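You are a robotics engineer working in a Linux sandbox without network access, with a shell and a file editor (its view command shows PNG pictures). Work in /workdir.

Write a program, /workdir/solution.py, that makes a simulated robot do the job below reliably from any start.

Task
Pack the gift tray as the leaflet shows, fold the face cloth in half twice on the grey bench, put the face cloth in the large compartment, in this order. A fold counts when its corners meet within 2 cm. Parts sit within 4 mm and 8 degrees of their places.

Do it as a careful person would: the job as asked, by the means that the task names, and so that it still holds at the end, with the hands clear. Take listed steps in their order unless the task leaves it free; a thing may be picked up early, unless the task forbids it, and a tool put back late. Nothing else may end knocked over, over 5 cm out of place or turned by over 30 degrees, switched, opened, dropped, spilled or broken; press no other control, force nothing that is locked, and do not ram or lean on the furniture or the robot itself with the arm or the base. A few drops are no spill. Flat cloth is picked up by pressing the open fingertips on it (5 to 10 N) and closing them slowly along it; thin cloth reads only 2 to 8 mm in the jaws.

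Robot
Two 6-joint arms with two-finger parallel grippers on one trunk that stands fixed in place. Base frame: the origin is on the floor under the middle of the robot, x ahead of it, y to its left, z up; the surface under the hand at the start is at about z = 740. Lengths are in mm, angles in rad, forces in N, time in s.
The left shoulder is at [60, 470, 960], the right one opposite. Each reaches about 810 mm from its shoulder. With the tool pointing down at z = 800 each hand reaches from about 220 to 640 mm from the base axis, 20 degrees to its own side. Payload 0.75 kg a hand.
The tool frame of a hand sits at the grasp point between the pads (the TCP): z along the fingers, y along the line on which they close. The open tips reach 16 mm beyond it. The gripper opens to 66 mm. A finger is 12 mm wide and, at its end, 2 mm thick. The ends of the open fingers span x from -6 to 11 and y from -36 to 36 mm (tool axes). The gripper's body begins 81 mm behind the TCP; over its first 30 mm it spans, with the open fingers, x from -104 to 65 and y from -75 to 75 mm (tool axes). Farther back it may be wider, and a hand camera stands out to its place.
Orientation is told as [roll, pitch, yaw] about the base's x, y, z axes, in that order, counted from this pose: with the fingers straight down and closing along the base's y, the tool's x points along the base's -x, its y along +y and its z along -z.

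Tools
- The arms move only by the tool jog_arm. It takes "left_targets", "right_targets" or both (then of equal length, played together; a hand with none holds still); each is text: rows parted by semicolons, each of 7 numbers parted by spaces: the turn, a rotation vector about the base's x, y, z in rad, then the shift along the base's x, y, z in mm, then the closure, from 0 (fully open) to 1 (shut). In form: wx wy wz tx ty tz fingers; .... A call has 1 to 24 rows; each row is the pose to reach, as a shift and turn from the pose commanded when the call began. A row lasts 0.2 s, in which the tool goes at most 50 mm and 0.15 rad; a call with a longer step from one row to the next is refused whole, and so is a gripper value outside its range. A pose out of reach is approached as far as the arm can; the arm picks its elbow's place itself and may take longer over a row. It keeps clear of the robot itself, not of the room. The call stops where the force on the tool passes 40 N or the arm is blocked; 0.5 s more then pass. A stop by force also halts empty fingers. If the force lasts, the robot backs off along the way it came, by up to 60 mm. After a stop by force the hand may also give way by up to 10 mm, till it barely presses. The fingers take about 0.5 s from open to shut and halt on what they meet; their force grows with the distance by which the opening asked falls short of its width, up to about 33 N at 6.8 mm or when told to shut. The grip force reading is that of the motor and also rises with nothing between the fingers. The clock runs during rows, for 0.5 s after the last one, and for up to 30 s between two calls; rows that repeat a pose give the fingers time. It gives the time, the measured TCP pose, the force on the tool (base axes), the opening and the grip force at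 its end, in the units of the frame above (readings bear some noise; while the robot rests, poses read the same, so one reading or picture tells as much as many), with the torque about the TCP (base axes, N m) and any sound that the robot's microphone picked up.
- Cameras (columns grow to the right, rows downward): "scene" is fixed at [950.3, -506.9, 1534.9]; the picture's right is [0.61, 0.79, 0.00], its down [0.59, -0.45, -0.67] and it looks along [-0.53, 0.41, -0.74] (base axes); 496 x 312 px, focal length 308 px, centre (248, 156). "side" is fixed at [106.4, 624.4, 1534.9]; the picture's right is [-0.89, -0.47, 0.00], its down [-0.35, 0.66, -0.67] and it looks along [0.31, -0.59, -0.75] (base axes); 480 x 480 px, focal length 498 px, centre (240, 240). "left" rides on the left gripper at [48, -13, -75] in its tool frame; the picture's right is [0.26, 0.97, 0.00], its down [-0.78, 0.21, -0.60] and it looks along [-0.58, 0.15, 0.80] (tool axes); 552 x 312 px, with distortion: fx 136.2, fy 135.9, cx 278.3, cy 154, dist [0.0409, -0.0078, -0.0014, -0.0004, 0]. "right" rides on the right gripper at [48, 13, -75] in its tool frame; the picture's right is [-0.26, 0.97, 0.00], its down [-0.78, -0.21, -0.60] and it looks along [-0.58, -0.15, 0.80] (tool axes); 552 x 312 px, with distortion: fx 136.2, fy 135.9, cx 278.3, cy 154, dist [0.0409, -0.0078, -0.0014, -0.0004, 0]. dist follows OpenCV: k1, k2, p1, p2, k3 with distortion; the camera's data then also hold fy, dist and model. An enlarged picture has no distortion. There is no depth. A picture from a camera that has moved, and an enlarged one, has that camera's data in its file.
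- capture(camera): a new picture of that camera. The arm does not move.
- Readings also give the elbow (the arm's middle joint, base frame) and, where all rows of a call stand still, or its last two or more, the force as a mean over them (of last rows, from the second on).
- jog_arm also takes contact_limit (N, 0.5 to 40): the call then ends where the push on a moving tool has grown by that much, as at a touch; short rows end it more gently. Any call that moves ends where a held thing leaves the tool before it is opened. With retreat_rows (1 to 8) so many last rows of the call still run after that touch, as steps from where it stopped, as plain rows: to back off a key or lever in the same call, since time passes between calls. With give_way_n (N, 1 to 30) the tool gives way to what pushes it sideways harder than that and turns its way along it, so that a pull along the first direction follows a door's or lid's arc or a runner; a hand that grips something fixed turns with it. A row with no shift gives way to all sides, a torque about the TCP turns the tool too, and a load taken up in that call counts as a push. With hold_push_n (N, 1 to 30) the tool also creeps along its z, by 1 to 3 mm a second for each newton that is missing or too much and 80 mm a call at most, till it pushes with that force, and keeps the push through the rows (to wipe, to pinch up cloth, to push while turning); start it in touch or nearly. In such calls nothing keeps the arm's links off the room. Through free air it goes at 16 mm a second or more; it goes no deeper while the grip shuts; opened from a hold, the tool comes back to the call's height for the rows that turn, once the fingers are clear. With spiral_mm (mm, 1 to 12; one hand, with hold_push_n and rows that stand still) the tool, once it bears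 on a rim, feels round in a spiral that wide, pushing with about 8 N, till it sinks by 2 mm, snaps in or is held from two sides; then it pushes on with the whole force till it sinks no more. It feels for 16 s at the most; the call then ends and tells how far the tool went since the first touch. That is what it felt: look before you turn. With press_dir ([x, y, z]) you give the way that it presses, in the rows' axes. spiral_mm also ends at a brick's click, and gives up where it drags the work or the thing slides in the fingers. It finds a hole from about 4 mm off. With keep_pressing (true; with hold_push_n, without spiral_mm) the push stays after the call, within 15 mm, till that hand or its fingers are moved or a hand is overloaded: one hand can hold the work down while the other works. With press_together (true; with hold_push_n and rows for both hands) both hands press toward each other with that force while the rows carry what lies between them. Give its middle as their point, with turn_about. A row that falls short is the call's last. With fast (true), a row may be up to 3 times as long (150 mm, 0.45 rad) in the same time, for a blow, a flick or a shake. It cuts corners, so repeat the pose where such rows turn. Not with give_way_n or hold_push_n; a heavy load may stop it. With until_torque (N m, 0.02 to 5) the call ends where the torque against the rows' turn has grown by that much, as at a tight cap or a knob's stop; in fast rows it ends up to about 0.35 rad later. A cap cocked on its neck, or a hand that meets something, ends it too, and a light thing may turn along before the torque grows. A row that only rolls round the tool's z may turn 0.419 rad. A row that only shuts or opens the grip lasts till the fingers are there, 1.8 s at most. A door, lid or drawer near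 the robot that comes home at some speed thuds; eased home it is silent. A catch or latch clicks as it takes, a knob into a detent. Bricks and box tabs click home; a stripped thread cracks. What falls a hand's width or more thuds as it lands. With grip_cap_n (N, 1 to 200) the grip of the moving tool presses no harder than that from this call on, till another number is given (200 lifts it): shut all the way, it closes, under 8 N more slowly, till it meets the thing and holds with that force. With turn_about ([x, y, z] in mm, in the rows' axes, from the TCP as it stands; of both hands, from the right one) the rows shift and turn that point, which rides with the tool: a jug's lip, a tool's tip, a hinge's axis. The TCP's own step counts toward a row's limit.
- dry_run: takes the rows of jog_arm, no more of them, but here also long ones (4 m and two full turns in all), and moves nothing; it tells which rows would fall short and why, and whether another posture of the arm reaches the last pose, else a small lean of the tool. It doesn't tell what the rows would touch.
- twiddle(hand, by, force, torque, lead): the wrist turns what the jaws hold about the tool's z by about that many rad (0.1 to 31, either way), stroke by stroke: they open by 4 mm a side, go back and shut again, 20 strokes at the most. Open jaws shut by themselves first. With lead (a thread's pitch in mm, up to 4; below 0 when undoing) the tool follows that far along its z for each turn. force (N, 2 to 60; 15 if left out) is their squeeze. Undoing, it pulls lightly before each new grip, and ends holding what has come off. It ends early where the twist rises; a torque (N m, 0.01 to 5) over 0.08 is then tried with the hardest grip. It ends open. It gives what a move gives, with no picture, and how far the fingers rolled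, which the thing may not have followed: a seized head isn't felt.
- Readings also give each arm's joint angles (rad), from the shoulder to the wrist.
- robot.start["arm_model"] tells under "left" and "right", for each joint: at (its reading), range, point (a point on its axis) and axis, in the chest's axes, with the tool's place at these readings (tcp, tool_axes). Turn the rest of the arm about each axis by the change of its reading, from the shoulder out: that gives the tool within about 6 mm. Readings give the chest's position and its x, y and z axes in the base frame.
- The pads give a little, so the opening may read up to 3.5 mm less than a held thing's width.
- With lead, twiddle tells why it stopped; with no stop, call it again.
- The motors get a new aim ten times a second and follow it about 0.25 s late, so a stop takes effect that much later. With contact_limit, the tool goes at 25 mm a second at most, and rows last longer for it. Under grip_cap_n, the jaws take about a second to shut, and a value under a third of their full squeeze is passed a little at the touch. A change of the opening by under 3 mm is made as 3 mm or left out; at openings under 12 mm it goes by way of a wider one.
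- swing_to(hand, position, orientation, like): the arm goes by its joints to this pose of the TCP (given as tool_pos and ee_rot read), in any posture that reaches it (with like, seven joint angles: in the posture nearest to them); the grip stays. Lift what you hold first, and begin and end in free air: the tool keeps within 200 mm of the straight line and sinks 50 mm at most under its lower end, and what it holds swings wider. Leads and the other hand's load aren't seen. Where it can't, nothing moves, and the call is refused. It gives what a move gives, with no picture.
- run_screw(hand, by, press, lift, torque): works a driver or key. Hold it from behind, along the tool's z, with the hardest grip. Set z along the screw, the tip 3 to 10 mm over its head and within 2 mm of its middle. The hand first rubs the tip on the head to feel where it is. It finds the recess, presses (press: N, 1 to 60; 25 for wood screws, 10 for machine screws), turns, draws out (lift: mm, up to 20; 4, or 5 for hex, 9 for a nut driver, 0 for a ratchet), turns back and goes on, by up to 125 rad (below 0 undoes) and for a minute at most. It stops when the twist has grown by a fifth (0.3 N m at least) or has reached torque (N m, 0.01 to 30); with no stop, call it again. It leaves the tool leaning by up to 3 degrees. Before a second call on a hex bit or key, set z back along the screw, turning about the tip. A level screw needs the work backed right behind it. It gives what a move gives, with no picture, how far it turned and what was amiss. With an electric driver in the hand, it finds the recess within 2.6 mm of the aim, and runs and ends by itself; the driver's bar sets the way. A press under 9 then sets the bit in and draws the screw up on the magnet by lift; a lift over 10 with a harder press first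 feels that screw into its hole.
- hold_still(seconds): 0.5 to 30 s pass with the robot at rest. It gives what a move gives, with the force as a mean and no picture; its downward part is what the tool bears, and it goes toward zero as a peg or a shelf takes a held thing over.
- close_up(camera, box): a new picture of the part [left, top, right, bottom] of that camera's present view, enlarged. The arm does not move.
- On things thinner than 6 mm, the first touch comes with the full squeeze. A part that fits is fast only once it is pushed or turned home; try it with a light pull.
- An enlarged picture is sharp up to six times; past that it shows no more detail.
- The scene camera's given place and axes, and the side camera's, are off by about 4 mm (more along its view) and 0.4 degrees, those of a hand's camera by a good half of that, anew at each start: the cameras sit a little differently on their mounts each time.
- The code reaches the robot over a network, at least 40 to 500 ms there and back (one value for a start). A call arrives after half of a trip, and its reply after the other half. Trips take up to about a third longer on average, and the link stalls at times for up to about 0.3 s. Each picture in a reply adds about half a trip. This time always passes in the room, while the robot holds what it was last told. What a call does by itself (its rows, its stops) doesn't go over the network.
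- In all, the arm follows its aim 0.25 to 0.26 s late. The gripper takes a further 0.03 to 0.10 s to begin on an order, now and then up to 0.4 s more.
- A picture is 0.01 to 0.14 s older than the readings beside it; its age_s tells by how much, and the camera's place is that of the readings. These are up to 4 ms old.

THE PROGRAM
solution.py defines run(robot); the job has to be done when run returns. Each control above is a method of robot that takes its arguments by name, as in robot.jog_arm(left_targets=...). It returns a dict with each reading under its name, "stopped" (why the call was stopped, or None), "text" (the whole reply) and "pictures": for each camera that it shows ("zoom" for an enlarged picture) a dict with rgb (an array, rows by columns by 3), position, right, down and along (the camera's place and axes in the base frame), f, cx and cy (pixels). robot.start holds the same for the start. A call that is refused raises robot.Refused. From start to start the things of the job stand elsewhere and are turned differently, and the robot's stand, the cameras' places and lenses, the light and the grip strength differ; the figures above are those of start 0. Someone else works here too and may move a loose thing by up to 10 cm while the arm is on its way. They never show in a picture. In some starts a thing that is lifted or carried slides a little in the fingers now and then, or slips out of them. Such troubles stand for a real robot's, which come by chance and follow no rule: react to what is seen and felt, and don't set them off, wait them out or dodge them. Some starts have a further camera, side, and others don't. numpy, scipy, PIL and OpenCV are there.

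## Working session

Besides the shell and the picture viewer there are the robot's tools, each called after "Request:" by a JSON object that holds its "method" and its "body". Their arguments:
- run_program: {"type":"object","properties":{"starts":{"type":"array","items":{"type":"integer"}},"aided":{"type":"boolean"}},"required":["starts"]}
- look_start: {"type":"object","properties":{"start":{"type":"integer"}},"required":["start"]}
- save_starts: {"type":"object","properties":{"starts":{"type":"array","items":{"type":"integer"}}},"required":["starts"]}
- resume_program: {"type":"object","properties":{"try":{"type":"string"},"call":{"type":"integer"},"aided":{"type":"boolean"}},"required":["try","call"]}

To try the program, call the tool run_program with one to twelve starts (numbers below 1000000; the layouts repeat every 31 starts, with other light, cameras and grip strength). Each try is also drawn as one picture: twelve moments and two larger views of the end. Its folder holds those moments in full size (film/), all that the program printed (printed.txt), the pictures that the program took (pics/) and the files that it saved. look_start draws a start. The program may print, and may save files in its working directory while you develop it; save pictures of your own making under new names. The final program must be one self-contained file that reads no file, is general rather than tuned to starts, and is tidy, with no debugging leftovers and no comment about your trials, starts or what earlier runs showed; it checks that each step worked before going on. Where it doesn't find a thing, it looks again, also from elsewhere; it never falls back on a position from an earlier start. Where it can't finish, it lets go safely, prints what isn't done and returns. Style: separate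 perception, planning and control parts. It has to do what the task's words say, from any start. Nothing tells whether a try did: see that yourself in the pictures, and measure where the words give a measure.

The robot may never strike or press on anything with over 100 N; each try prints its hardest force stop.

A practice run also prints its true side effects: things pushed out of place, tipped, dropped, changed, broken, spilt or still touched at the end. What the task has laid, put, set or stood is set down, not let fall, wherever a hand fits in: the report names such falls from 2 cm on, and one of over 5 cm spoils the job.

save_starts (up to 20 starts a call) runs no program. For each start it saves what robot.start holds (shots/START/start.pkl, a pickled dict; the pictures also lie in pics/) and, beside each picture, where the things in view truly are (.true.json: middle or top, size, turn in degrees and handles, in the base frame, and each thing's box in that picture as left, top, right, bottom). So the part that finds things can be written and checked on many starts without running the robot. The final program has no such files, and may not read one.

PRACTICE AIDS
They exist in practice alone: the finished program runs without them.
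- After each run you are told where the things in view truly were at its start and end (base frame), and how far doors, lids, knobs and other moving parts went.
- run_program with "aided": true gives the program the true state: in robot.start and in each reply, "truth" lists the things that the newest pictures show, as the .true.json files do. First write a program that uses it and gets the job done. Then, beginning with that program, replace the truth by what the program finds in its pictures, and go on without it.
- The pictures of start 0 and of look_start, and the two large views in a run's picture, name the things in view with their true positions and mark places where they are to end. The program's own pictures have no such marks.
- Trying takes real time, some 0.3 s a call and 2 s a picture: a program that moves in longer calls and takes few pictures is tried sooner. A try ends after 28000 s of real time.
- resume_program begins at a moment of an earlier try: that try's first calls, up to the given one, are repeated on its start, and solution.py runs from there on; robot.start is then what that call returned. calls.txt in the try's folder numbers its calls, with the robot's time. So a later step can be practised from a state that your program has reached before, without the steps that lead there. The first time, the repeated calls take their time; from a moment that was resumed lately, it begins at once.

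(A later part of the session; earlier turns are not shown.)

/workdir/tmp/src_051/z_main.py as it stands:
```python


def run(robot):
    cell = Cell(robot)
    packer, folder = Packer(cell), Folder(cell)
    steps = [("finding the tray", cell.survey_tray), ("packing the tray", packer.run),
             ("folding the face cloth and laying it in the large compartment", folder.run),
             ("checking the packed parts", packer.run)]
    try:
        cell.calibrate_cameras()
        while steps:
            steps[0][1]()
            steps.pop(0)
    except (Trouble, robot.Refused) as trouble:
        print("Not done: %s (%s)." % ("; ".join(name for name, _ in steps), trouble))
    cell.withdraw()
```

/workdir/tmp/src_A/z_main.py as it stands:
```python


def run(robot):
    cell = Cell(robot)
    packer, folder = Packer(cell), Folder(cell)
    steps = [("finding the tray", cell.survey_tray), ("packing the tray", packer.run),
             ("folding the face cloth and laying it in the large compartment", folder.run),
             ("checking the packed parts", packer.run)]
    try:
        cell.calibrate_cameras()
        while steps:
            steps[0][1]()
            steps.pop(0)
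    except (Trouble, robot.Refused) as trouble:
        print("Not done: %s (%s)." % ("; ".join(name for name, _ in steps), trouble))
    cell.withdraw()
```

```bash
cd /workdir && cat src/c_perception2.py src/d_planning.py src/d_planning2.py
```

```text
class Corner:
    """A square corner of the cloth. The cloth fills the quarter turn that follows yaw; a low flaw marks a clear one."""

    def __init__(self, place, yaw, flaw=0.0):
        self.place, self.yaw, self.flaw = place, yaw, flaw

    def at(self, first, second):
        """The place that lies so far along its first and its second edge."""
        return self.place + first * heading(self.yaw) + second * heading(self.yaw + np.pi / 2)


class ClothOutline:
    """The outline that the cloth has in a view if it lies at the level z: points 1 mm apart, anticlockwise."""

    def __init__(self, view, camera, centre, radius, z):
        plan = Plan(centre - radius, centre + radius, 1.0)
        mask = (plan.drawn(view, camera, view.coloured(["purple"]), z) > 0.5).astype(np.uint8)
        mask = cv2.morphologyEx(cv2.morphologyEx(mask, cv2.MORPH_CLOSE, plan.disc(5)), cv2.MORPH_OPEN, plan.disc(3))
        self.area = float(mask.sum())
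        self.points, self.clear = np.zeros((0, 2)), np.zeros(0, bool)
        if self.area < 600:
            return
        points = ndimage.gaussian_filter1d(plan.outlines(mask)[0][::-1], 1.2, axis=0, mode="wrap")
        lengths = np.r_[0, np.cumsum(norm(np.diff(points, axis=0)))]
        self.points = np.array([np.interp(np.arange(lengths[-1]), lengths, column) for column in points.T]).T
        outward = unit(np.roll(self.points, -3, axis=0) - np.roll(self.points, 3, axis=0))[:, ::-1] * [1, -1]
        beside = np.c_[self.points + 6 * outward, np.full(len(outward), z)]
        level = view.sample((view.log - view.white).mean(axis=2), view.pixels(apply(inverse(camera), beside))[None])[0]
        self.clear = (level > -0.82) & (abs(self.points - centre) < radius - 3).all(axis=1)

    def corners(self, arm=36, bluntness=3.5):
        """The places where two straight stretches of that length meet squarely, the clearest first."""
        count = len(self.points)
        if count < 3 * arm:
            return []
        lines, flaws = [], 0.0
        for way in (1, -1):
            index = (np.arange(count)[:, None] + way * np.arange(int(1.5 * bluntness) + 1, arm)) % count
            stretch = self.points[index]
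            middle = stretch.mean(axis=1)
            along = unit(np.einsum("k,nkc->nc", np.linspace(-1, 1, index.shape[1]), stretch))
            lines.append((middle, along))
            bend = abs(cross(along[:, None], stretch - middle[:, None])).max(axis=1)
            flaws = flaws + (bend / 2.0) ** 2 + 12 * (1 - self.clear[index].mean(axis=1))
        (first_middle, first), (second_middle, second) = lines
        sine = cross(first, second)
        places = first_middle + first * (cross(second_middle - first_middle, second) / np.maximum(sine, 0.1))[:, None]
        skew = np.arctan2(sine, (first * second).sum(axis=1)) - np.pi / 2
        flaws = flaws + (skew / 0.2) ** 2 + (norm(places - self.points) / bluntness) ** 2
        best = np.flatnonzero((flaws < 9) & (flaws == ndimage.minimum_filter1d(flaws, arm, mode="wrap")))
        return sorted((Corner(places[k], angle_of(first[k]) + skew[k] / 2, flaws[k]) for k in best),
                      key=lambda corner: corner.flaw)

    def edge_at(self, place, outward, length, reach):
        """The place, moved outward or inward on to the outline's stretch of that length around it, if that is seen."""
        offsets = self.points[self.clear] - place
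        offsets = offsets[(abs(cross(outward, offsets)) < length / 2) & (abs(offsets @ outward) < reach)] @ outward
        return place + np.median(offsets) * outward if len(offsets) > 12 else place

    def box(self):
        """The corners of the least rectangle round the outline, anticlockwise from the far right one, and its sides."""
        centre, sides, degrees = cv2.minAreaRect(self.points.astype(np.float32))
        yaw = wrap(np.radians(degrees), np.pi / 2)
        sides = np.array(sides if abs(wrap(np.radians(degrees) - yaw, np.pi)) < 1 else sides[::-1])
        corners = [Corner(centre + x * sides[0] / 2 * heading(yaw) + y * sides[1] / 2 * heading(yaw + np.pi / 2),
                          yaw + (k + 1) * np.pi / 2) for k, (x, y) in enumerate(((1, -1), (1, 1), (-1, 1), (-1, -1)))]
        return corners, sides


# ======================================================================== planning

WORK_AREA = (np.array([235.0, -640.0]), np.array([700.0, 640.0]))
REACH = 588.0
CARRY_HEIGHT = 40.0
TRAVEL_Z = BENCH + 125
GRIP_HEIGHT = {DISH: 8.5, RACK: 13.0, SOAP: 7.0, LIGHT: 10.0}
RELEASE_HEIGHT = {DISH: 2.0, RACK: 5.0, SOAP: 2.0, LIGHT: 1.5}
SEAT_LEVEL = {DISH: TRAY_FLOOR, RACK: 7.0, SOAP: 30.0, LIGHT: TRAY_FLOOR}
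SEAT_DEPTH = {DISH: 7.5, RACK: 15.0, SOAP: 0.0, LIGHT: 7.5}
GRIPPER_BODY = block((-104, 65), (-75, 75), (-111, -81))
RESTING = {"left": make_pose((300, 250), 1020, 0.0, (0.15, 0)), "right": make_pose((300, -290), 1020, 0.0, (0.15, 0))}


def lookouts(hand):
    """Poses from which a hand's camera sees its side of the bench."""
    rest = RESTING[hand]
    side = np.sign(rest[1])
    return [rest, rest + [0, 0, 20, 0, 0.4, 0], make_pose((330, 470 * side), 1040, 0.0, (0.35, 0)),
            make_pose((340, 110 * side), 1000, 0.0, (0.4, -0.2 * side))]


def turned_near(pose, arm):
    """The pose with its yaw counted so that the wrist need not wind round."""
    bearing = arm.bearing(pose)
    return np.r_[pose[:3], bearing + wrap(pose[3] - bearing), pose[4:]]


def viewpoint(arm, place, distance, yaw=None):
    """The most upright pose in which a hand's camera has a place on the bench in clear view."""
    bearing = arm.bearing(place)
    for lean in np.arange(0, 1.0, 0.04):
        pose = drawn_back(make_pose(place, BENCH, bearing if yaw is None else yaw, lean * heading(bearing)), distance)
        pose[:3] -= (36 - 0.1 * distance) * tool_frame(pose)[:3, 0]
        if arm.stretch(pose) <= REACH:
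            break
    return turned_near(pose, arm)


def run_up(arm, pose):
    """A pose aslant above the given one. Coming from there, the joints' friction and play act alike each time."""
    outward, sideways = heading(arm.bearing(pose)), heading(arm.bearing(pose) + np.pi / 2)
    return pose + np.r_[np.clip(REACH - arm.stretch(pose), 0, 5) * outward + 8 * sideways, 16, 0.05, -0.03 * sideways]


def strain(arm, pose, far):
    """How awkward a pose near the bench is. The gripper should stay short of x = far, where the leaflet leans."""
    body = apply(tool_frame(pose), GRIPPER_BODY)
    winding = abs(wrap(pose[3] - arm.bearing(pose)))
    if arm.stretch(pose) > REACH or body[:, 2].min() < BENCH + 35 or winding > 2.7:
        return np.inf
    return norm(pose[4:]) + 0.1 * winding + max(0.0, (body[:, 0] - 0.5 * (body[:, 2] - BENCH)).max() - far) / 40


def best_pose(arm, place, z, yaws, far, present, sideways=(0.0,)):
    """The least awkward pose at a place that has one of the yaws and leans about its closing line, and its strain.

    Of two that are about as good, it is the one nearer to the present pose.
    """
    choices = []
    for yaw, lean, side in itertools.product(yaws, np.arange(-0.9, 0.91, 0.05), sideways):
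        pose = turned_near(make_pose(place, z, yaw, lean * heading(yaw) + side * heading(yaw + np.pi / 2)), arm)
        choices.append((strain(arm, pose, far) + 4 * abs(side), pose))
    cost, pose = min(choices, key=lambda choice: choice[0] + 0.03 * abs(choice[1][3] - present[3]))
    return pose, cost


def grasp_pose(arm, shape, place, far, present):
    """Where the fingers take a part across its width, and the pose's strain."""
    yaws = np.arange(12) * np.pi / 6 if shape is LIGHT else yaw_of(place) + np.array([0, np.pi])
    return best_pose(arm, place[:2, 3], place[2, 3] + GRIP_HEIGHT[shape], yaws, far, present, (0, -0.1, 0.1, -0.2, 0.2))


def finger_room(pose, width, gap, obstacles):
    """How far the nearest obstacle point is from the space in which the fingers close from gap to width."""
    x, y, z = apply(inverse(tool_frame(pose)), obstacles).T
    rise = FINGERTIPS[2] - z
    return np.max([-rise, abs(x - FINGERTIPS[0]) - 5 - 0.27 * rise, width / 2 - 2 - abs(y),
                   abs(y) - gap / 2 - 2.2 - 0.47 * rise], axis=0).min()


def cramped_grasp(arm, shape, place, gap, obstacles):
    """Where the fingers take a part that lies, maybe tilted, among obstacles, and the pose's strain."""
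    lean = -unit(place[:2, 2]) * min(tilt_of(place), 0.5)
    yaws = np.arange(12) * np.pi / 6 if shape is LIGHT else yaw_of(place) + np.array([0, np.pi])
    shifts = [0] if shape is LIGHT else shape.size[0] * np.array([0, -0.22, 0.22])
    choices = []
    for yaw, shift, height in itertools.product(yaws, shifts, (GRIP_HEIGHT[shape], shape.size[2] - 5.5)):
        spot = apply(place, np.array([shift, 0, height]))
        pose = turned_near(make_pose(spot, spot[2], yaw, lean), arm)
        room = finger_room(pose, shape.size[1], gap, obstacles)
        choices.append((strain(arm, pose, np.inf) + max(0.0, 3 - room) / 3 + abs(shift) / 60 + height / 50, pose))
    cost, pose = min(choices, key=lambda choice: choice[0])
    return pose, cost


def placing_pose(arm, held, goal, yaws):
    """The pose that brings a held part to its goal, turned by that one of the yaws which suits the arm best."""
    poses = [pose_of(goal @ level_frame(0, 0, 0, yaw) @ inverse(held), arm.bearing(goal[:2, 3])) for yaw in yaws]
    return min(poses, key=lambda pose: abs(pose[3] - arm.bearing(pose)) + max(0.0, arm.stretch(pose) - REACH) / 5)


def relay_goal(giver, taker, shape, held, clutter, front):
    """A free place on the bench at which one arm can set a held part down and the other can take it."""
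    choices = []
    for x, y, yaw in itertools.product(front + np.arange(0, 200, 12), np.arange(-168, 169, 14), np.radians([90, 110, 70, 130, 50])):
        reach = norm(np.array([x, y]) - taker.shoulder[:2])
        if reach > REACH + 70:
            continue
        goal = level_frame(x, y, BENCH, yaw)
        local = abs((clutter - goal[:2, 3]) @ goal[:2, :2]) - shape.size[:2] / 2 - [0, 14]
        room = min(norm(np.maximum(local, 0)).min(initial=35), 35)
        pose = placing_pose(giver, held, goal, (0, np.pi))
        if room > 3 and giver.stretch(pose) <= REACH:
            edge = max(0.0, front + 22 + abs(heading(yaw)[0]) * shape.size[0] / 2 - x)
            choices.append((max(0.0, reach - REACH + 8) / 30 + (35 - room) ** 2 / 250 + edge / 40
                            + 0.3 * abs(yaw - np.pi / 2) + reach / 2000, goal))
    if not choices:
        raise Trouble("no free place between the arms")
    return min(choices, key=lambda choice: choice[0])[1]


def carry_path(start, end, lift, tall, radius, front):
    """Poses from above start to above end that keep low, going round tall things where that is not far.

    lift is the fingertips' height over the held part's foot; tall holds points on the tops of tall things.
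    """
    def sampled(via):
        corners = np.array([start[:2], via, end[:2]])
        lengths = np.r_[0, np.cumsum(norm(np.diff(corners, axis=0)) + 1e-6)]
        along = np.linspace(0, lengths[-1], int(lengths[-1] / 28) + 2)
        places = np.array([np.interp(along, lengths, column) for column in corners.T]).T
        gaps = norm(places[:, None] - tall[:, :2]) - radius
        return places, (tall[:, 2] + 12 - 2 * np.maximum(gaps, 0)).max(axis=1, initial=BENCH + CARRY_HEIGHT)

    middle = (start[:2] + end[:2]) / 2
    vias = [np.maximum(middle + [dx, dy], [front + 10, -np.inf]) for dx in range(-150, 91, 30) for dy in (-50, 0, 50)]
    places, heights = min((sampled(via) for via in [middle, *vias]), key=lambda route: (
        norm(np.diff(route[0], axis=0)).sum() + 3 * (route[1] - BENCH - CARRY_HEIGHT).sum()))
    shares = np.linspace(0, 1, len(places))[:, None]
    return list(np.c_[places, heights + lift, start[3:] + shares * (end[3:] - start[3:])])


CLOTH = 272.0
LAYER = 6.0
SCOOP_LEAN = 0.82
OWN_SIDE = {"left": 1, "right": -1}


def reachable(arm, pose, way=None):
    """The pose, leaned that way, or else away from the shoulder, as far as it takes to reach it."""
    away = np.r_[0, 0, 0, 0, 0.02 * heading(arm.bearing(pose) if way is None else way)]
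    while arm.stretch(pose) > REACH and norm(pose[4:]) < 1:
        pose = pose + away
    return turned_near(pose, arm)


def clearing_slide(cloth, crowded, others, front):
    """A short slide that takes the cloth's places off one thing and not on to others; each is a shape and its place."""
    def crowding(shift):
        return sum(weight * (np.maximum(25 - distance_to(*thing, cloth + shift), 0) ** 2).sum()
                   for weight, thing in [(4, crowded)] + [(1, other) for other in others]
                   ) + (np.maximum(front - cloth[:, 0] - shift[0], 0) ** 2).sum()

    return min((45 * heading(angle) for angle in np.arange(16) * np.pi / 8), key=crowding)


def corner_pair(seen):
    """Of the corners seen from two places, the likeliest two ends of one hem, anticlockwise; or None.

    A corner that lies on the bench shows at the same place from both; the tip of a raised fold does not.
    """
    corners = [Corner(corner.place, corner.yaw, corner.flaw + 4) for corner in seen[0] + seen[1]]
    for first, second in itertools.product(*seen):
        apart = norm(first.place - second.place)
        if apart < 16:
            corners.append(Corner((first.place + second.place) / 2, first.yaw + wrap(second.yaw - first.yaw) / 2,
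                                  (first.flaw + second.flaw) / 2 + (apart / 8) ** 2))
    choices = []
    for first, second in itertools.permutations(corners, 2):
        line = second.place - first.place
        bends = abs(wrap(np.array([first.yaw, second.yaw - np.pi / 2]) - angle_of(line)))
        if 140 < norm(line) < CLOTH + 25 and bends.max() < 1.25:
            cost = first.flaw + second.flaw + max(0.0, CLOTH - 25 - norm(line)) / 20 + (bends ** 2).sum()
            choices.append((cost + abs(wrap(angle_of(line) - np.pi / 2)) / 2, first, second))
    return min(choices, key=lambda choice: choice[0])[1:] if choices else None


def edge_pose(arm, corner, side, inside, back, z, lean):
    """A pose by the left (side 1) or right (side -1) end of a hem that closes along it, the camera beyond it.

    It lies inside from the side edge and back from the hem, and leans inward.
    """
    inward, backward = corner.yaw + np.pi / 2 * np.array([side > 0, side < 0])
    place = corner.place + inside * heading(inward) + back * heading(backward)
    return reachable(arm, make_pose(place, z, backward, lean * heading(inward)))


def hem_pose(arm, ends, side, span, back, height, lean):
    """The pose of the left (side 1) or right (side -1) of two hands that hold a hem so far back from two places."""
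    line = unit(ends[1] - ends[0])
    backward = angle_of(line) + np.pi / 2
    place = (ends[0] + ends[1] + side * span * line) / 2 + back * heading(backward)
    return reachable(arm, make_pose(place, BENCH + height, backward, -0.25 * side * line - lean * heading(backward)))


def lies_straight(right, left):
    """Whether these two corners end a hem that lies stretched out across the bench."""
    line = left.place - right.place
    bends = wrap(np.array([np.pi / 2, right.yaw, left.yaw - np.pi / 2]) - angle_of(line))
    return abs(norm(line) - CLOTH) < 14 and abs(bends).max() < 0.17


def fold_ends(outline):
    """The middles of the right and the left end of the once folded cloth, on a line that runs along its fold."""
    corners, sides = outline.box()
    near = heading(corners[0].yaw + np.pi / 2)
    fold = [outline.edge_at(corners[3].at(0, share * sides[1]), near, 80, 20) for share in (0.22, 0.78)]
    way = unit(fold[1] - fold[0])
    middle = np.mean(fold, axis=0) + CLOTH / 4 * heading(angle_of(way) - np.pi / 2)
    return [outline.edge_at(middle + side * sides[1] / 2 * way, side * way, 70, 25) for side in (-1, 1)]


def scoop_pose(arm, place, inward, inside, gap, z):
    """A pose that leans toward a fold at this place, with the lower fingertip so far inside it and at the level z."""
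    middle = place + (inside + gap / 2 * np.cos(SCOOP_LEAN)) * heading(inward)
    return reachable(arm, make_pose(middle, z + gap / 2 * np.sin(SCOOP_LEAN), inward - np.pi / 2,
                                    SCOOP_LEAN * heading(inward)), inward)


def trail_ends(hand, site, number):
    """Where a hanging cloth first touches the bench, and where the hand ends that draws it out."""
    ways = ([((-40, 330), (30, -30)), ((-80, 130), (190, 90)), ((30, -10), (-20, 350))] if hand == "left"
            else [((-80, 0), (170, -40))])
    return site + np.array(ways[number % len(ways)])


def is_folded(outline, folds):
    """Whether the outline is that of the cloth with all its corners together after so many folds."""
    if outline.area < 6000:
        return False
    sides = outline.box()[1]
    excess = sides - (CLOTH / 2, CLOTH / folds)
    return outline.area > 0.85 * sides.prod() and -10 < excess.min() and (excess < (24 if folds == 1 else 28, 30)).all()


def in_compartment(outline, tray):
    local = apply(inverse(tray), np.c_[outline.points, np.full(len(outline.points), BENCH)]) - LARGE_COMPARTMENT
    return bool((abs(local[:, :2]) < COMPARTMENT_SIZE / 2 + 3).all())
```

```bash
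cd /workdir && cat src/e_control.py src/z_main.py
```

```text
# ========================================================================= control

class Hand:
    """One arm's readings, and what is known of its commands."""

    FRICTION = np.array([4.0, 14.0, 7.5, 5.0, 6.0, 4.0]) / 1000
    SAG = np.array([0.0, 0.0, -22.0, 0.0, 11.0, 0.0]) / 1000
    WIDEST = 66.0

    def __init__(self, name, world, start):
        self.name, self.world, self.arm = name, world, world.arms[name]
        self.lead, self.pressing = np.zeros(6), None
        self.read(start)
        self.gap = self.opening if self.opening < self.WIDEST - 1 else self.WIDEST

    def read(self, reply):
        self.world.arm_moved(self.name, np.array(reply[self.name + "_joint angles"])[Arm.JOINTS])
        self.opening = self.world.openings[self.name] = reply[self.name + "_opening"]
        self.push = reply[self.name + "_wrist_force"][2]

    @property
    def tool(self):
        return self.world.tool(self.name)

    @property
    def pose(self):
        tool = self.tool
        return pose_of(tool, self.arm.bearing(tool[:3, 3]))

    def command(self):
        """The frame that the motors are thought to aim at."""
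        if self.pressing is not None:
            return self.pressing
        return self.arm.tool_at(self.world.joints[self.name] + self.SAG + self.lead)

    def commands_for(self, poses):
        """Frames to command so that the tool passes these poses in spite of the joints' friction."""
        offsets = self.world.joint_offsets(self.name)
        joints = resting = self.world.joints[self.name]
        for pose in poses:
            joints = self.arm.joints_for(tool_frame(pose), joints + offsets) - offsets
            moving = abs(joints - resting) > 0.0012
            self.lead = np.where(moving, np.sign(joints - resting) * self.FRICTION, self.lead)
            resting = np.where(moving, joints, resting)
            yield self.arm.tool_at(resting + self.SAG + self.lead)


class Motion:
    """Moves the hands along paths of poses."""

    def __init__(self, robot, world):
        self.robot = robot
        self.hands = {name: Hand(name, world, robot.start) for name in HANDS}

    def call(self, tool, **arguments):
        reply = getattr(self.robot, tool)(**arguments)
        for hand in self.hands.values():
            hand.read(reply)
        return reply

    def follow(self, paths, step=36.0, gaps=None, press=False, **options):
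        """Takes each hand through its poses, in step with the other. Tells why it stopped, if it did.

        With press, the last pose lies beyond something on which the hand is to bear.
        """
        corners = {hand: np.array([hand.pose, *path]) for hand, path in paths.items()}
        legs = np.max([np.maximum(norm(np.diff(c[:, :3], axis=0)), 290 * norm(np.diff(c[:, 3:], axis=0)))
                       for c in corners.values()], axis=0)
        times = np.concatenate([k + np.linspace(0, 1, max(1, int(np.ceil(leg / step))) + 1)[1:]
                                for k, leg in enumerate(legs)])
        plans = {}
        for hand, poses in corners.items():
            dense = np.array([np.interp(times, np.arange(len(poses)), column) for column in poses.T]).T
            frames = [hand.command(), *hand.commands_for(dense)]
            gap = (gaps or {}).get(hand, hand.gap)
            plans[hand] = list(zip(frames, np.linspace(hand.gap, gap, len(frames))))
            hand.pressing = frames[-1] if press else None
        return self.play(self.refined(plans), options)

    @staticmethod
    def refined(plans):
        """The plans with rows put in where a step would be too long."""
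        result = {hand: plan[:1] for hand, plan in plans.items()}
        for k in range(1, len(next(iter(plans.values())))):
            steps = {hand: row_between(plan[k - 1][0], plan[k][0]) for hand, plan in plans.items()}
            count = int(max(max(norm(s[:3]) / 0.145, norm(s[3:]) / 48) for s in steps.values())) + 1
            for hand, step in steps.items():
                before = plans[hand][k - 1][0]
                result[hand] += [(frame(before[:3, 3] + step[3:] * share, turn(step[:3] * share) @ before[:3, :3]),
                                  plans[hand][k][1]) for share in np.arange(1, count + 1) / count]
        return result

    def play(self, plans, options):
        rows = len(next(iter(plans.values()))) - 1
        for part in np.array_split(np.arange(1, rows + 1), (rows + 23) // 24):
            targets = {}
            for hand, plan in plans.items():
                targets[hand.name + "_targets"] = ";".join(
                    " ".join("%.4f" % value for value in
                             [*row_between(plan[part[0] - 1][0], plan[k][0]), 1 - plan[k][1] / Hand.WIDEST])
                    for k in part)
                hand.gap = plan[part[-1]][1]
            reply = self.call("jog_arm", **targets, **options)
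            stopped = reply["stopped"] or ("out of reach" if "out of reach" in reply["text"] else None)
            if stopped:
                for hand in plans:
                    hand.lead, hand.pressing = np.zeros(6), None
                return stopped
        return None

    def settle(self, targets, within=1.5, tries=2):
        """Corrects a move's sideways miss; a small one with the wrist alone, which sticks least."""
        for _ in range(tries):
            paths = {}
            for hand, pose in targets.items():
                miss = pose - hand.pose
                if max(norm(miss[:2]), 80 * abs(miss[3])) > within:
                    paths[hand] = [swung(hand.pose, pose) if norm(miss[:2]) < 7 else pose]
            if not paths or self.follow(paths):
                return

    def sink(self, hand, depth, within=1.5, down=-UP, **options):
        """Lowers the hand by a depth. Tells why it stopped, if it did."""
        start, way = hand.pose, np.r_[down, 0, 0, 0]
        stopped = self.follow({hand: [start + depth * way]}, step=7, **options)
        short = depth - (hand.pose - start) @ way
        if not stopped and short > within:
            stopped = self.follow({hand: [start + (depth - 0.35 * short) * way]}, **options)
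        return stopped

    def set_jaws(self, gaps, rows=1, **options):
        """Brings the jaws to these gaps while the arms stand still."""
        for count in (rows, 1, 1):
            plans = {hand: [(np.eye(4), value) for value in np.linspace(hand.gap, gap, count + 1)]
                     for hand, gap in gaps.items()}
            if self.play(plans, options) != "out of reach":
                return

    def wait(self, seconds):
        self.call("hold_still", seconds=seconds)


def row_between(first, second):
    return np.r_[turn_vector(second[:3, :3] @ first[:3, :3].T), second[:3, 3] - first[:3, 3]]


def run(robot):
    cell = Cell(robot)
    folder = Folder(cell)
    packer = Packer(cell, folder)
    steps = [("finding the tray", cell.survey_tray), ("packing the tray", packer.run),
             ("folding the face cloth and laying it in the large compartment", folder.run),
             ("checking the packed parts", packer.run)]
    try:
        cell.calibrate_cameras()
        while steps:
            steps[0][1]()
            steps.pop(0)
    except (Trouble, robot.Refused) as trouble:
        print("Not done: %s (%s)." % ("; ".join(name for name, _ in steps), trouble))
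    cell.withdraw()
```

```bash
cd /workdir && cat src/f_packing.py
```

```text
# ========================================================================= the job

class Cell:
    """The robot with its picture of the world, and the skills that both parts of the job use."""

    def __init__(self, robot):
        self.world = World(robot.start)
        self.eyes = Eyes(robot, self.world)
        self.motion = Motion(robot, self.world)
        self.left, self.right = (self.motion.hands[name] for name in HANDS)
        self.tray = Thing(TRAY)

    @property
    def front(self):
        """The least x at which the bench is known to bear."""
        return self.world.outline_points(self.tray)[:, 0].min() - 10

    @property
    def far(self):
        return self.world.outline_points(self.tray)[:, 0].max()

    @property
    def beside(self):
        """The y from which on the bench is clear of the tray."""
        return self.world.outline_points(self.tray)[:, 1].max()

    def go(self, hand, path, **options):
        stopped = self.motion.follow({hand: path}, **options)
        if stopped and "left the tool" not in stopped:
            self.motion.follow({hand: [raised(hand.pose, 40)]})
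        return not stopped

    def travel(self, hand, pose, gap=None):
        """Takes an empty hand to a pose, high enough to pass over everything."""
        here = hand.pose
        path = [pose]
        if norm(pose[:2] - here[:2]) > 60 or abs(pose[3] - here[3]) > 0.5:
            path = [raised(end, max(0.0, TRAVEL_Z - end[2])) for end in (here, pose)] + path
        return self.go(hand, path, gaps={hand: hand.gap if gap is None else gap})

    def rest(self, *hands):
        for hand in hands:
            if norm(hand.pose[:3] - RESTING[hand.name][:3]) > 30 or norm(hand.pose[3:] - RESTING[hand.name][3:]) > 0.15:
                self.travel(hand, RESTING[hand.name])

    def calibrate_cameras(self):
        """Finds how each hand's camera sits on its mount from where the fingertips show."""
        for hand in (self.left, self.right):
            tips = apply(hand.tool, np.vstack(finger_pieces(hand.opening)))
            self.world.update(self.eyes.look(hand.name, tips), [Thing(FINGERS)], 4.5)

    def search(self, things, others=()):
        """Finds the things on the bench, looking from more places until all are clearly seen."""
        found = {thing.shape: [] for thing in things}
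        taken = [self.world.place_of(other)[:2, 3] for other in others if other.base is not None]
        hands = (self.right, self.left) if TRAY in found else (self.left, self.right)
        stations = [(hand, lookouts(hand.name)[k]) for ks in ((0, 1), (2, 3)) for hand in hands for k in ks]
        for number, (hand, pose) in enumerate([*stations[:4], (None, None), *stations[4:]]):
            if hand:
                self.rest(self.left if hand is self.right else self.right)
                self.travel(hand, pose, Hand.WIDEST)
            view = self.eyes.look(hand.name if hand else "scene")
            for shape, best in found.items():
                for sighting in sightings(view, self.world.camera(view), shape, *WORK_AREA):
                    if shape is TRAY or not (self.in_tray(sighting[1]) or any(norm(sighting[1] - p) < 40 for p in taken)):
                        best.append(sighting)
            chosen = choose_sightings(things, found)
            if number % 2 and all(thing in chosen and chosen[thing][0] > CLEAR_SCORE[thing.shape] for thing in things):
                break
        for thing, (_, place, yaw) in chosen.items():
            self.world.lay(thing, place, yaw, 30)
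        missing = [thing.shape.name for thing in things if thing not in chosen]
        if missing:
            raise Trouble("not found: " + ", ".join(missing))

    def in_tray(self, place, margin=10):
        local = apply(inverse(self.world.place_of(self.tray)), np.array([*place, BENCH]))
        return bool((abs(local[:2]) < TRAY.size[:2] / 2 + margin).all())

    def resight(self, hand, thing, radius, others=()):
        """Finds a thing anew near where it was, from where the hand is. Returns the view that shows it, or None."""
        place = self.world.place_of(thing)[:3, 3]
        view = self.eyes.look(hand.name, place + ring(radius + thing.shape.size[0] / 2, 0))
        rivals = [self.world.place_of(other)[:2, 3] for other in [*others, *self.tray.contents]
                  if other.shape.colours == thing.shape.colours]
        found = sightings(view, self.world.camera(view), thing.shape, place[:2] - radius, place[:2] + radius)
        for score, spot, yaw in sorted(found, key=lambda s: norm(s[1] - place[:2]) / 400 - s[0]):
            if any(norm(spot - rival) < 30 for rival in rivals):
                continue
            if (thing is self.tray or not self.in_tray(spot)) and self.world.update_at(view, thing, spot, yaw):
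                return view
            if (thing is not self.tray and self.in_tray(spot, thing.shape.size[0] / 2) and self.in_tray(place[:2], 120)
                    and self.world.update_at(view, thing, spot, yaw, level=False)):
                return view
        return None

    def set_down(self, hand, foot):
        """Lowers what a hand holds, whose foot is at that level, till it bears on something, and lets go."""
        self.motion.follow({hand: [raised(hand.pose, BENCH - foot)]}, step=10, contact_limit=9)
        self.motion.set_jaws({hand: Hand.WIDEST}, rows=4)
        self.go(hand, [raised(hand.pose, 60)], step=20)

    def withdraw(self):
        """Sets down whatever the hands still hold, and takes them clear."""
        for hand in (self.right, self.left):
            if hand.gap == 0 and hand.opening > 1.2:
                self.set_down(hand, hand.pose[2] - 6)
            self.rest(hand)

    def look_at_tray(self, x=-40, z=210, yaw=0.0):
        """Measures the tray's place anew from above it. Tells whether it was seen."""
        tray = self.world.place_of(self.tray)
        place = apply(tray, np.array([x, 0, 0]))
        self.travel(self.right, turned_near(make_pose(place, BENCH + z, yaw_of(tray) + yaw), self.right.arm), Hand.WIDEST)
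        return self.resight(self.right, self.tray, 110)

    def survey_tray(self):
        """Finds the tray, and learns the right arm's errors from two views of it."""
        for _ in range(3):
            self.search([self.tray])
            if self.look_at_tray() and self.look_at_tray(-60, 130, np.pi / 2):
                return
        raise Trouble("the tray was not found")


CLEAR_SCORE = {TRAY: 0.6, DISH: 0.6, RACK: 0.8, SOAP: 0.72, LIGHT: 0.86}


def choose_sightings(things, found):
    """Gives each thing its best sighting, no two at one place."""
    chosen = {}
    ranked = sorted(((shape, sighting) for shape, group in found.items() for sighting in group),
                    key=lambda entry: CLEAR_SCORE[entry[0]] - entry[1][0])
    for shape, sighting in ranked:
        waiting = [thing for thing in things if thing.shape is shape and thing not in chosen]
        if waiting and all(norm(sighting[1] - other[1]) > 45 for other in chosen.values()):
            chosen[waiting[0]] = sighting
    return chosen


class Packer:
    """Puts the five parts in the tray."""

    HOLD_DOUBTS = [(1.5, 0.6, 1.2, 0.015, 0.025, 0.012), (2.5, 0.6, 1.5, 0.015, 0.2, 0.012),
                   (7.0, 0.6, 6.0, 0.015, 0.12, 0.012), (16.0, 0.6, 14.0, 0.015, 0.3, 0.012)]
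    SEAT_DOUBTS = [(3.0, 3.0, 2.0, 0.04, 0.04, 0.06), (8.0, 8.0, 6.0, 0.18, 0.18, 0.18)]

    def __init__(self, cell, folder):
        self.cell, self.world, self.eyes, self.motion = cell, cell.world, cell.eyes, cell.motion
        self.folder, self.slides = folder, 0
        self.parts = [Thing(shape) for shape in (DISH, RACK, SOAP, LIGHT, LIGHT)]
        self.packed = cell.tray.contents
        self.clutter = self.cloth = np.zeros((0, 2))

    def spots(self, part):
        """Where in the tray the leaflet has the part and, if it is stacked, where the one beneath it is."""
        index = self.parts.index(part)
        spot = np.array([WELLS_X, (0, 0, 0, -WELLS_Y, WELLS_Y)[index]])
        return [spot, self.packed[self.parts[index - 1]][:2, 3]] if part.shape in (RACK, SOAP) else [spot]

    def goal(self, part):
        spots = self.spots(part)
        place = 0.6 * spots[0] + 0.4 * spots[-1]
        return self.world.place_of(self.cell.tray) @ level_frame(*place, SEAT_LEVEL[part.shape], np.pi / 2)

    def others(self, part):
        return [other for other in self.parts if other is not part and other not in self.packed]

    def run(self):
        """Packs the parts that are not in their places, until a look over the tray shows them all there."""
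        for _ in range(3):
            waiting = [part for part in self.parts if part not in self.packed]
            if waiting:
                self.cell.search(waiting)
            for part in waiting:
                if not any(self.pack(part, 2.4 + attempt / 5) for attempt in range(7)):
                    raise Trouble("the %s is not in its place" % part.shape.name)
            if self.review():
                return
        raise Trouble("the parts do not stay in their places")

    def review(self):
        """Looks whether the parts that show from above are still in their places, from two sides if in doubt."""
        self.cell.rest(self.cell.left)
        doubtful = self.parts[2:]
        for yaw in (0.0, np.pi / 2):
            if doubtful:
                self.cell.look_at_tray(-75, 130, yaw)
                doubtful = [part for part in doubtful if not (self.inspect(part) and self.in_place(part, 4.5))]
        for part in doubtful:
            print("REVIEW FAILED", part.shape.name)  #D
            self.recover(self.cell.right, part)
        return len(self.packed) == len(self.parts)

    def pack(self, part, within):
        """One attempt to bring the part from where it is to within that distance of its place."""
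        cell, hand = self.cell, self.cell.right
        if not cell.in_tray(self.world.place_of(part)[:2, 3]):
            self.map_bench(part)
        costs = {other: self.grasp(other, part)[1] for other in (cell.left, hand)}
        if costs[hand] > max(0.45, costs[cell.left]):
            cell.rest(hand)
            if not (self.take(cell.left, part) and self.relay(part)):
                self.recover(cell.left, part)
                return False
        cell.rest(cell.left)
        if self.take(hand, part) and self.insert(part) and self.inspect(part):
            return self.in_place(part, within)
        return self.recover(hand, part) and self.in_place(part, within)

    def recover(self, hand, part):
        """Looks for a part that is not where it was thought to be. Tells whether it is seen at its place."""
        print("LOST", part.shape.name, hand.pose, hand.opening)  #D
        cell = self.cell
        if self.holds(hand, part):
            cell.set_down(hand, self.world.place_of(part)[2, 3])
        last = self.world.place_of(part)
        self.world.lay(part, last[:2, 3], yaw_of(last), 30)
        self.motion.set_jaws({hand: Hand.WIDEST})
        cell.go(hand, [raised(hand.pose, 40)])
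        cell.rest(cell.left if hand is cell.right else cell.right)
        for turned in (0, np.pi / 2):
            cell.travel(hand, viewpoint(hand.arm, last[:2, 3], 180, hand.arm.bearing(last[:2, 3]) + turned))
            if cell.resight(hand, part, 130, self.others(part)):
                near = norm(self.world.place_of(part)[:2, 3] - self.goal(part)[:2, 3]) < 8
                return near and hand is cell.right and self.inspect(part)
        cell.search([part], self.others(part))
        return False

    def cramped(self, part):
        place = self.world.place_of(part)
        return self.cell.in_tray(place[:2, 3]) or tilt_of(place) > 0.08

    def grasp(self, hand, part):
        """The pose in which the hand takes the part, its strain and the gap to come with."""
        shape, place = part.shape, self.world.place_of(part)
        gap = min(shape.size[1] + (10 if self.cramped(part) else 18), Hand.WIDEST)
        if not self.cramped(part):
            return *grasp_pose(hand.arm, shape, place, self.cell.far, hand.pose), gap
        rims = [apply(spot, rim(*other.shape.size)) for other, spot in self.packed.items()]
        obstacles = apply(self.world.place_of(self.cell.tray), np.vstack([TRAY_WALLS, *rims]))
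        return *cramped_grasp(hand.arm, shape, place, gap, obstacles), gap

    def map_bench(self, part):
        """Notes what lies between the arms, and what is too tall to carry things over."""
        self.cell.rest(self.cell.left, self.cell.right)
        views = [self.eyes.look(name) for name in HANDS]
        plan = Plan((WORK_AREA[0][0], -330), (640, 330), 6.0)
        self.cloth = plan.places[covered_bench(self.world, views, plan, ["purple"])]
        clutter = plan.places[covered_bench(self.world, views, plan, ["purple", "pink", "teal", "brown"])]
        own = self.world.place_of(part)[:2, 3]
        self.clutter = np.vstack([clutter[norm(clutter - own) > norm(part.shape.size[:2]) / 2 + 8], self.cloth])

    def clear_cloth(self, part, view):
        """Slides the cloth aside if the view shows it where it would be caught with the part. Tells whether it did."""
        things = [(thing.shape, self.world.place_of(thing)) for thing in (part, self.cell.tray, *self.others(part))]
        spots = cloth_beside(view, self.world.camera(view), *things[0], 11)
        print("  cloth beside", len(spots), len(cloth_beside(view, self.world.camera(view), *things[0], 25)))  #D
        if len(spots) < 6 or len(self.cloth) < 100 or self.slides == 4:
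            return False
        self.slides += 1
        inner = self.cloth[distance_to(*things[0], self.cloth) > 45]
        grip = inner[np.argmin(2 * norm(inner - spots.mean(axis=0)) + norm(inner - self.cloth.mean(axis=0)))]
        self.folder.drag(grip, clearing_slide(self.cloth, things[0], things[1:], self.cell.front), 0.0, 44.0)
        return True

    def line_up(self, hand, target, measure, within):
        """Brings the hand to a pose that each new picture tells more exactly, coming from above."""
        for attempt in range(7):
            pose = target()
            miss = pose - hand.pose
            print("  line", miss)  #D
            size = max(norm(miss[:2]), abs(miss[2]) / 2, 60 * abs(miss[3]), 30 * norm(miss[4:]))
            if attempt and size < within * (0.9 + attempt / 8):
                break
            if norm(miss[:2]) > 45:
                self.cell.travel(hand, raised(pose, 45))
            if not (self.cell.go(hand, [run_up(hand.arm, pose), pose], step=12) and measure()):
                return False
        return True

    def take(self, hand, part):
        """Grips the part, having looked at it from high and from close above."""
        shape, world, cell = part.shape, self.world, self.cell
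        clearance = shape.size[2] - GRIP_HEIGHT[shape] + 14

        def grasp(above=0.0):
            pose, cost, _ = self.grasp(hand, part)
            if np.isinf(cost):
                raise Trouble("the %s is out of reach" % shape.name)
            return pose + np.r_[above * world.place_of(part)[:3, 2], 0, 0, 0]

        def measure():
            view = self.eyes.look(hand.name, world.outline_points(part))
            return world.update(view, [part], 6) or cell.resight(hand, part, 115, self.others(part))

        cell.travel(hand, drawn_back(grasp(), 115), Hand.WIDEST)
        if not (self.cramped(part) and measure()):
            view = cell.resight(hand, part, 110, self.others(part))
            if not view or self.clear_cloth(part, view):
                return False
        if not self.line_up(hand, lambda: grasp(clearance), measure, 1.9):
            return False
        pose, down = grasp(), -world.place_of(part)[:3, 2]
        self.motion.set_jaws({hand: self.grasp(hand, part)[2]})
        if self.motion.sink(hand, (pose - hand.pose)[:3] @ down, 2.5, down):
            return False
        print("  down", hand.name, shape.name, pose - hand.pose)  #D
        self.motion.settle({hand: pose}, 3.0, 1)
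        self.motion.set_jaws({hand: 0.0})
        print("  shut", pose - hand.pose, hand.opening)  #D
        self.note_held(hand, part)
        return self.holds(hand, part)

    def holds(self, hand, part):
        return part.holder == hand.name and abs(hand.opening - part.shape.size[1] + 1.5) < 5

    def note_held(self, hand, part):
        """Counts the part's place from the tool, whose jaws have centred it."""
        held = inverse(hand.tool) @ self.world.place_of(part)
        across = np.array([0.0, 1.0, 0.0])
        upright = unit(held[:3, 2] * [1, 0, 1])
        held = frame(held[:3, 3] * [1, 0, 1], np.array([np.cross(across, upright), across, upright]).T)
        self.world.put(part, held, [3.0, 0.8, 3.0, 0.02, 0.06, 0.015], hand.name)

    def let_go(self, hand, part):
        place = self.world.place_of(part)
        self.motion.set_jaws({hand: min(part.shape.size[1] + 14, Hand.WIDEST)}, rows=3)
        self.world.lay(part, place[:2, 3], yaw_of(place), 3.0)
        self.cell.go(hand, [raised(hand.pose, 30), drawn_back(raised(hand.pose, 30), 40)], step=20)

    def held(self, hand, part):
        return inverse(hand.tool) @ self.world.place_of(part)

    def check_hold(self, hand, part, over_tray=False):
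        """Measures how the part sits in the fingers, and where the hand is over the tray."""
        if not self.holds(hand, part):
            return False
        world, tray = self.world, self.cell.tray
        points = world.outline_points(part)
        if over_tray:
            points = np.vstack([points, points.mean(axis=0) + ring(85, -10)])
        view = self.eyes.look(hand.name, points)
        world.remeasure(view, [part], self.held(hand, part), self.HOLD_DOUBTS, holder=hand.name)
        if over_tray and not world.update(view, [part, tray], 6, least=0.35):
            print("  tray not seen")  #D
            here = hand.pose
            self.cell.go(hand, [raised(here, 45)], step=15)
            found = self.cell.resight(hand, tray, 120)
            print("  resight", found)  #D
        return self.holds(hand, part)

    def carry(self, hand, part, end):
        """Lifts the part and carries it low to above the end pose."""
        start = hand.pose
        lift = start[2] - self.world.place_of(part)[2, 3]
        tray = self.world.place_of(self.cell.tray)
        stack = [apply(tray @ place, other.shape.body) for other, place in self.packed.items() if other.shape is SOAP]
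        heap = np.c_[self.cloth, np.full(len(self.cloth), BENCH + 58)][::3]
        path = carry_path(start, end, lift, np.vstack([heap, *stack]), part.shape.size[0] / 2 + 12, self.cell.front)
        return self.cell.go(hand, path, step=30)

    def relay(self, part):
        """Sets the part that the left hand holds down where the right hand can take it."""
        cell, hand = self.cell, self.cell.left
        if not (cell.go(hand, [raised(hand.pose, 20)], step=10) and self.check_hold(hand, part)):
            return False
        goal = relay_goal(hand.arm, cell.right.arm, part.shape, self.held(hand, part), self.clutter, cell.front)
        if not (self.carry(hand, part, placing_pose(hand.arm, self.held(hand, part), goal, (0, np.pi)))
                and self.check_hold(hand, part)):
            return False
        pose = placing_pose(hand.arm, self.held(hand, part), goal, (0, np.pi))
        if not cell.go(hand, [raised(pose, 14)], step=12) or self.motion.sink(hand, hand.pose[2] - pose[2], 3.5):
            return False
        print("relay", goal[:3, 3], pose - hand.pose)  #D
        self.let_go(hand, part)
        return cell.resight(hand, part, 40, self.others(part))

    def insert(self, part):
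        """Lowers the part that the right hand holds into its place and lets go.

        Where it meets a rim it is lifted and lowered anew: aside to where it tipped in the fingers, or else on a guess.
        """
        cell, hand = self.cell, self.cell.right
        release = RELEASE_HEIGHT[part.shape]
        hover = SEAT_DEPTH[part.shape] + 6 if SEAT_DEPTH[part.shape] else release
        aside = np.zeros(2)

        def target(above=0.0):
            return placing_pose(hand.arm, self.held(hand, part), self.goal(part), (0, np.pi)) + [*aside, above, 0, 0, 0]

        def measure():
            return self.check_hold(hand, part, over_tray=True)

        if not (cell.go(hand, [raised(hand.pose, 20)], step=10) and self.check_hold(hand, part)
                and self.carry(hand, part, target()) and measure()):
            return False
        for attempt in range(5):
            if not self.line_up(hand, lambda: target(hover), measure, 1.05):
                return False
            if hover == release:
                break
            upright = self.held(hand, part)[:3, 2]
            self.motion.sink(hand, hand.pose[2] - target(release)[2], 2.0, contact_limit=9 + 2 * attempt)
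            self.world.jostled(cell.tray)
            short = hand.pose[2] - target(release)[2]
            print("  in", target(release) - hand.pose, hand.push)  #D
            if part.shape is LIGHT and not self.check_hold(hand, part):
                return False
            if attempt == 4 or (short < 2.5 + attempt / 2 and norm(self.held(hand, part)[:3, 2] - upright) < 0.09):
                break
            if not (cell.go(hand, [raised(hand.pose, 25)], step=12) and measure()):
                return False
            tipped = (hand.tool[:3, :3] @ (self.held(hand, part)[:3, 2] - upright))[:2]
            aside = aside + 1.6 * unit(tipped) if norm(tipped) > 0.07 else 1.4 * (attempt > 0) * heading(2.4 * attempt)
            print("  in: tipped", tipped, aside)  #D
        self.let_go(hand, part)
        return True

    def inspect(self, part):
        """Measures a part that should be in its place. Tells whether it is seen there or thereabouts."""
        self.packed.pop(part, None)
        view = self.eyes.look("right", self.goal(part)[:3, 3] + ring(90, 0))
        return self.world.remeasure(view, [part, self.cell.tray], self.goal(part), self.SEAT_DOUBTS, 0.35,
                                    sunk=SEAT_DEPTH[part.shape])

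    def in_place(self, part, within):
        """Whether the part sits level in its place; if so, it counts as packed.

        Its distance is the least sure of what a picture tells, so it is moved along the line of sight to its level.
        """
        from_base = inverse(self.world.place_of(self.cell.tray))
        place, goal = from_base @ self.world.place_of(part), from_base @ self.goal(part)
        highest = apply(place, part.shape.body * [1, 1, 0])[:, 2].max() - goal[2, 3]
        eye = (from_base @ self.cell.right.tool @ self.world.mounts["right"])[:3, 3]
        sight = apply(place, part.shape.size * UP) - eye
        spot = eye[:2] + sight[:2] * (goal[2, 3] + part.shape.size[2] - eye[2]) / sight[2]
        turned = 0.0 if part.shape is LIGHT else wrap(yaw_of(place) - yaw_of(goal))
        print("seated", spot - self.spots(part)[0], "raw", place[:3, 3] - [*self.spots(part)[0], goal[2, 3]], np.degrees(turned).round(1), highest.round(1), "tilt", tilt_of(place).round(3))  #D
        if (norm(spot - self.spots(part)).max() > max(within, 3.2 * (part.shape in (DISH, LIGHT)))
                or max(abs(turned), tilt_of(place)) > 0.11 or highest > (5.0 if part.shape is DISH else 6.5)):
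            return False
        self.packed[part] = level_frame(*spot, goal[2, 3], yaw_of(goal) + turned)
        return True
```

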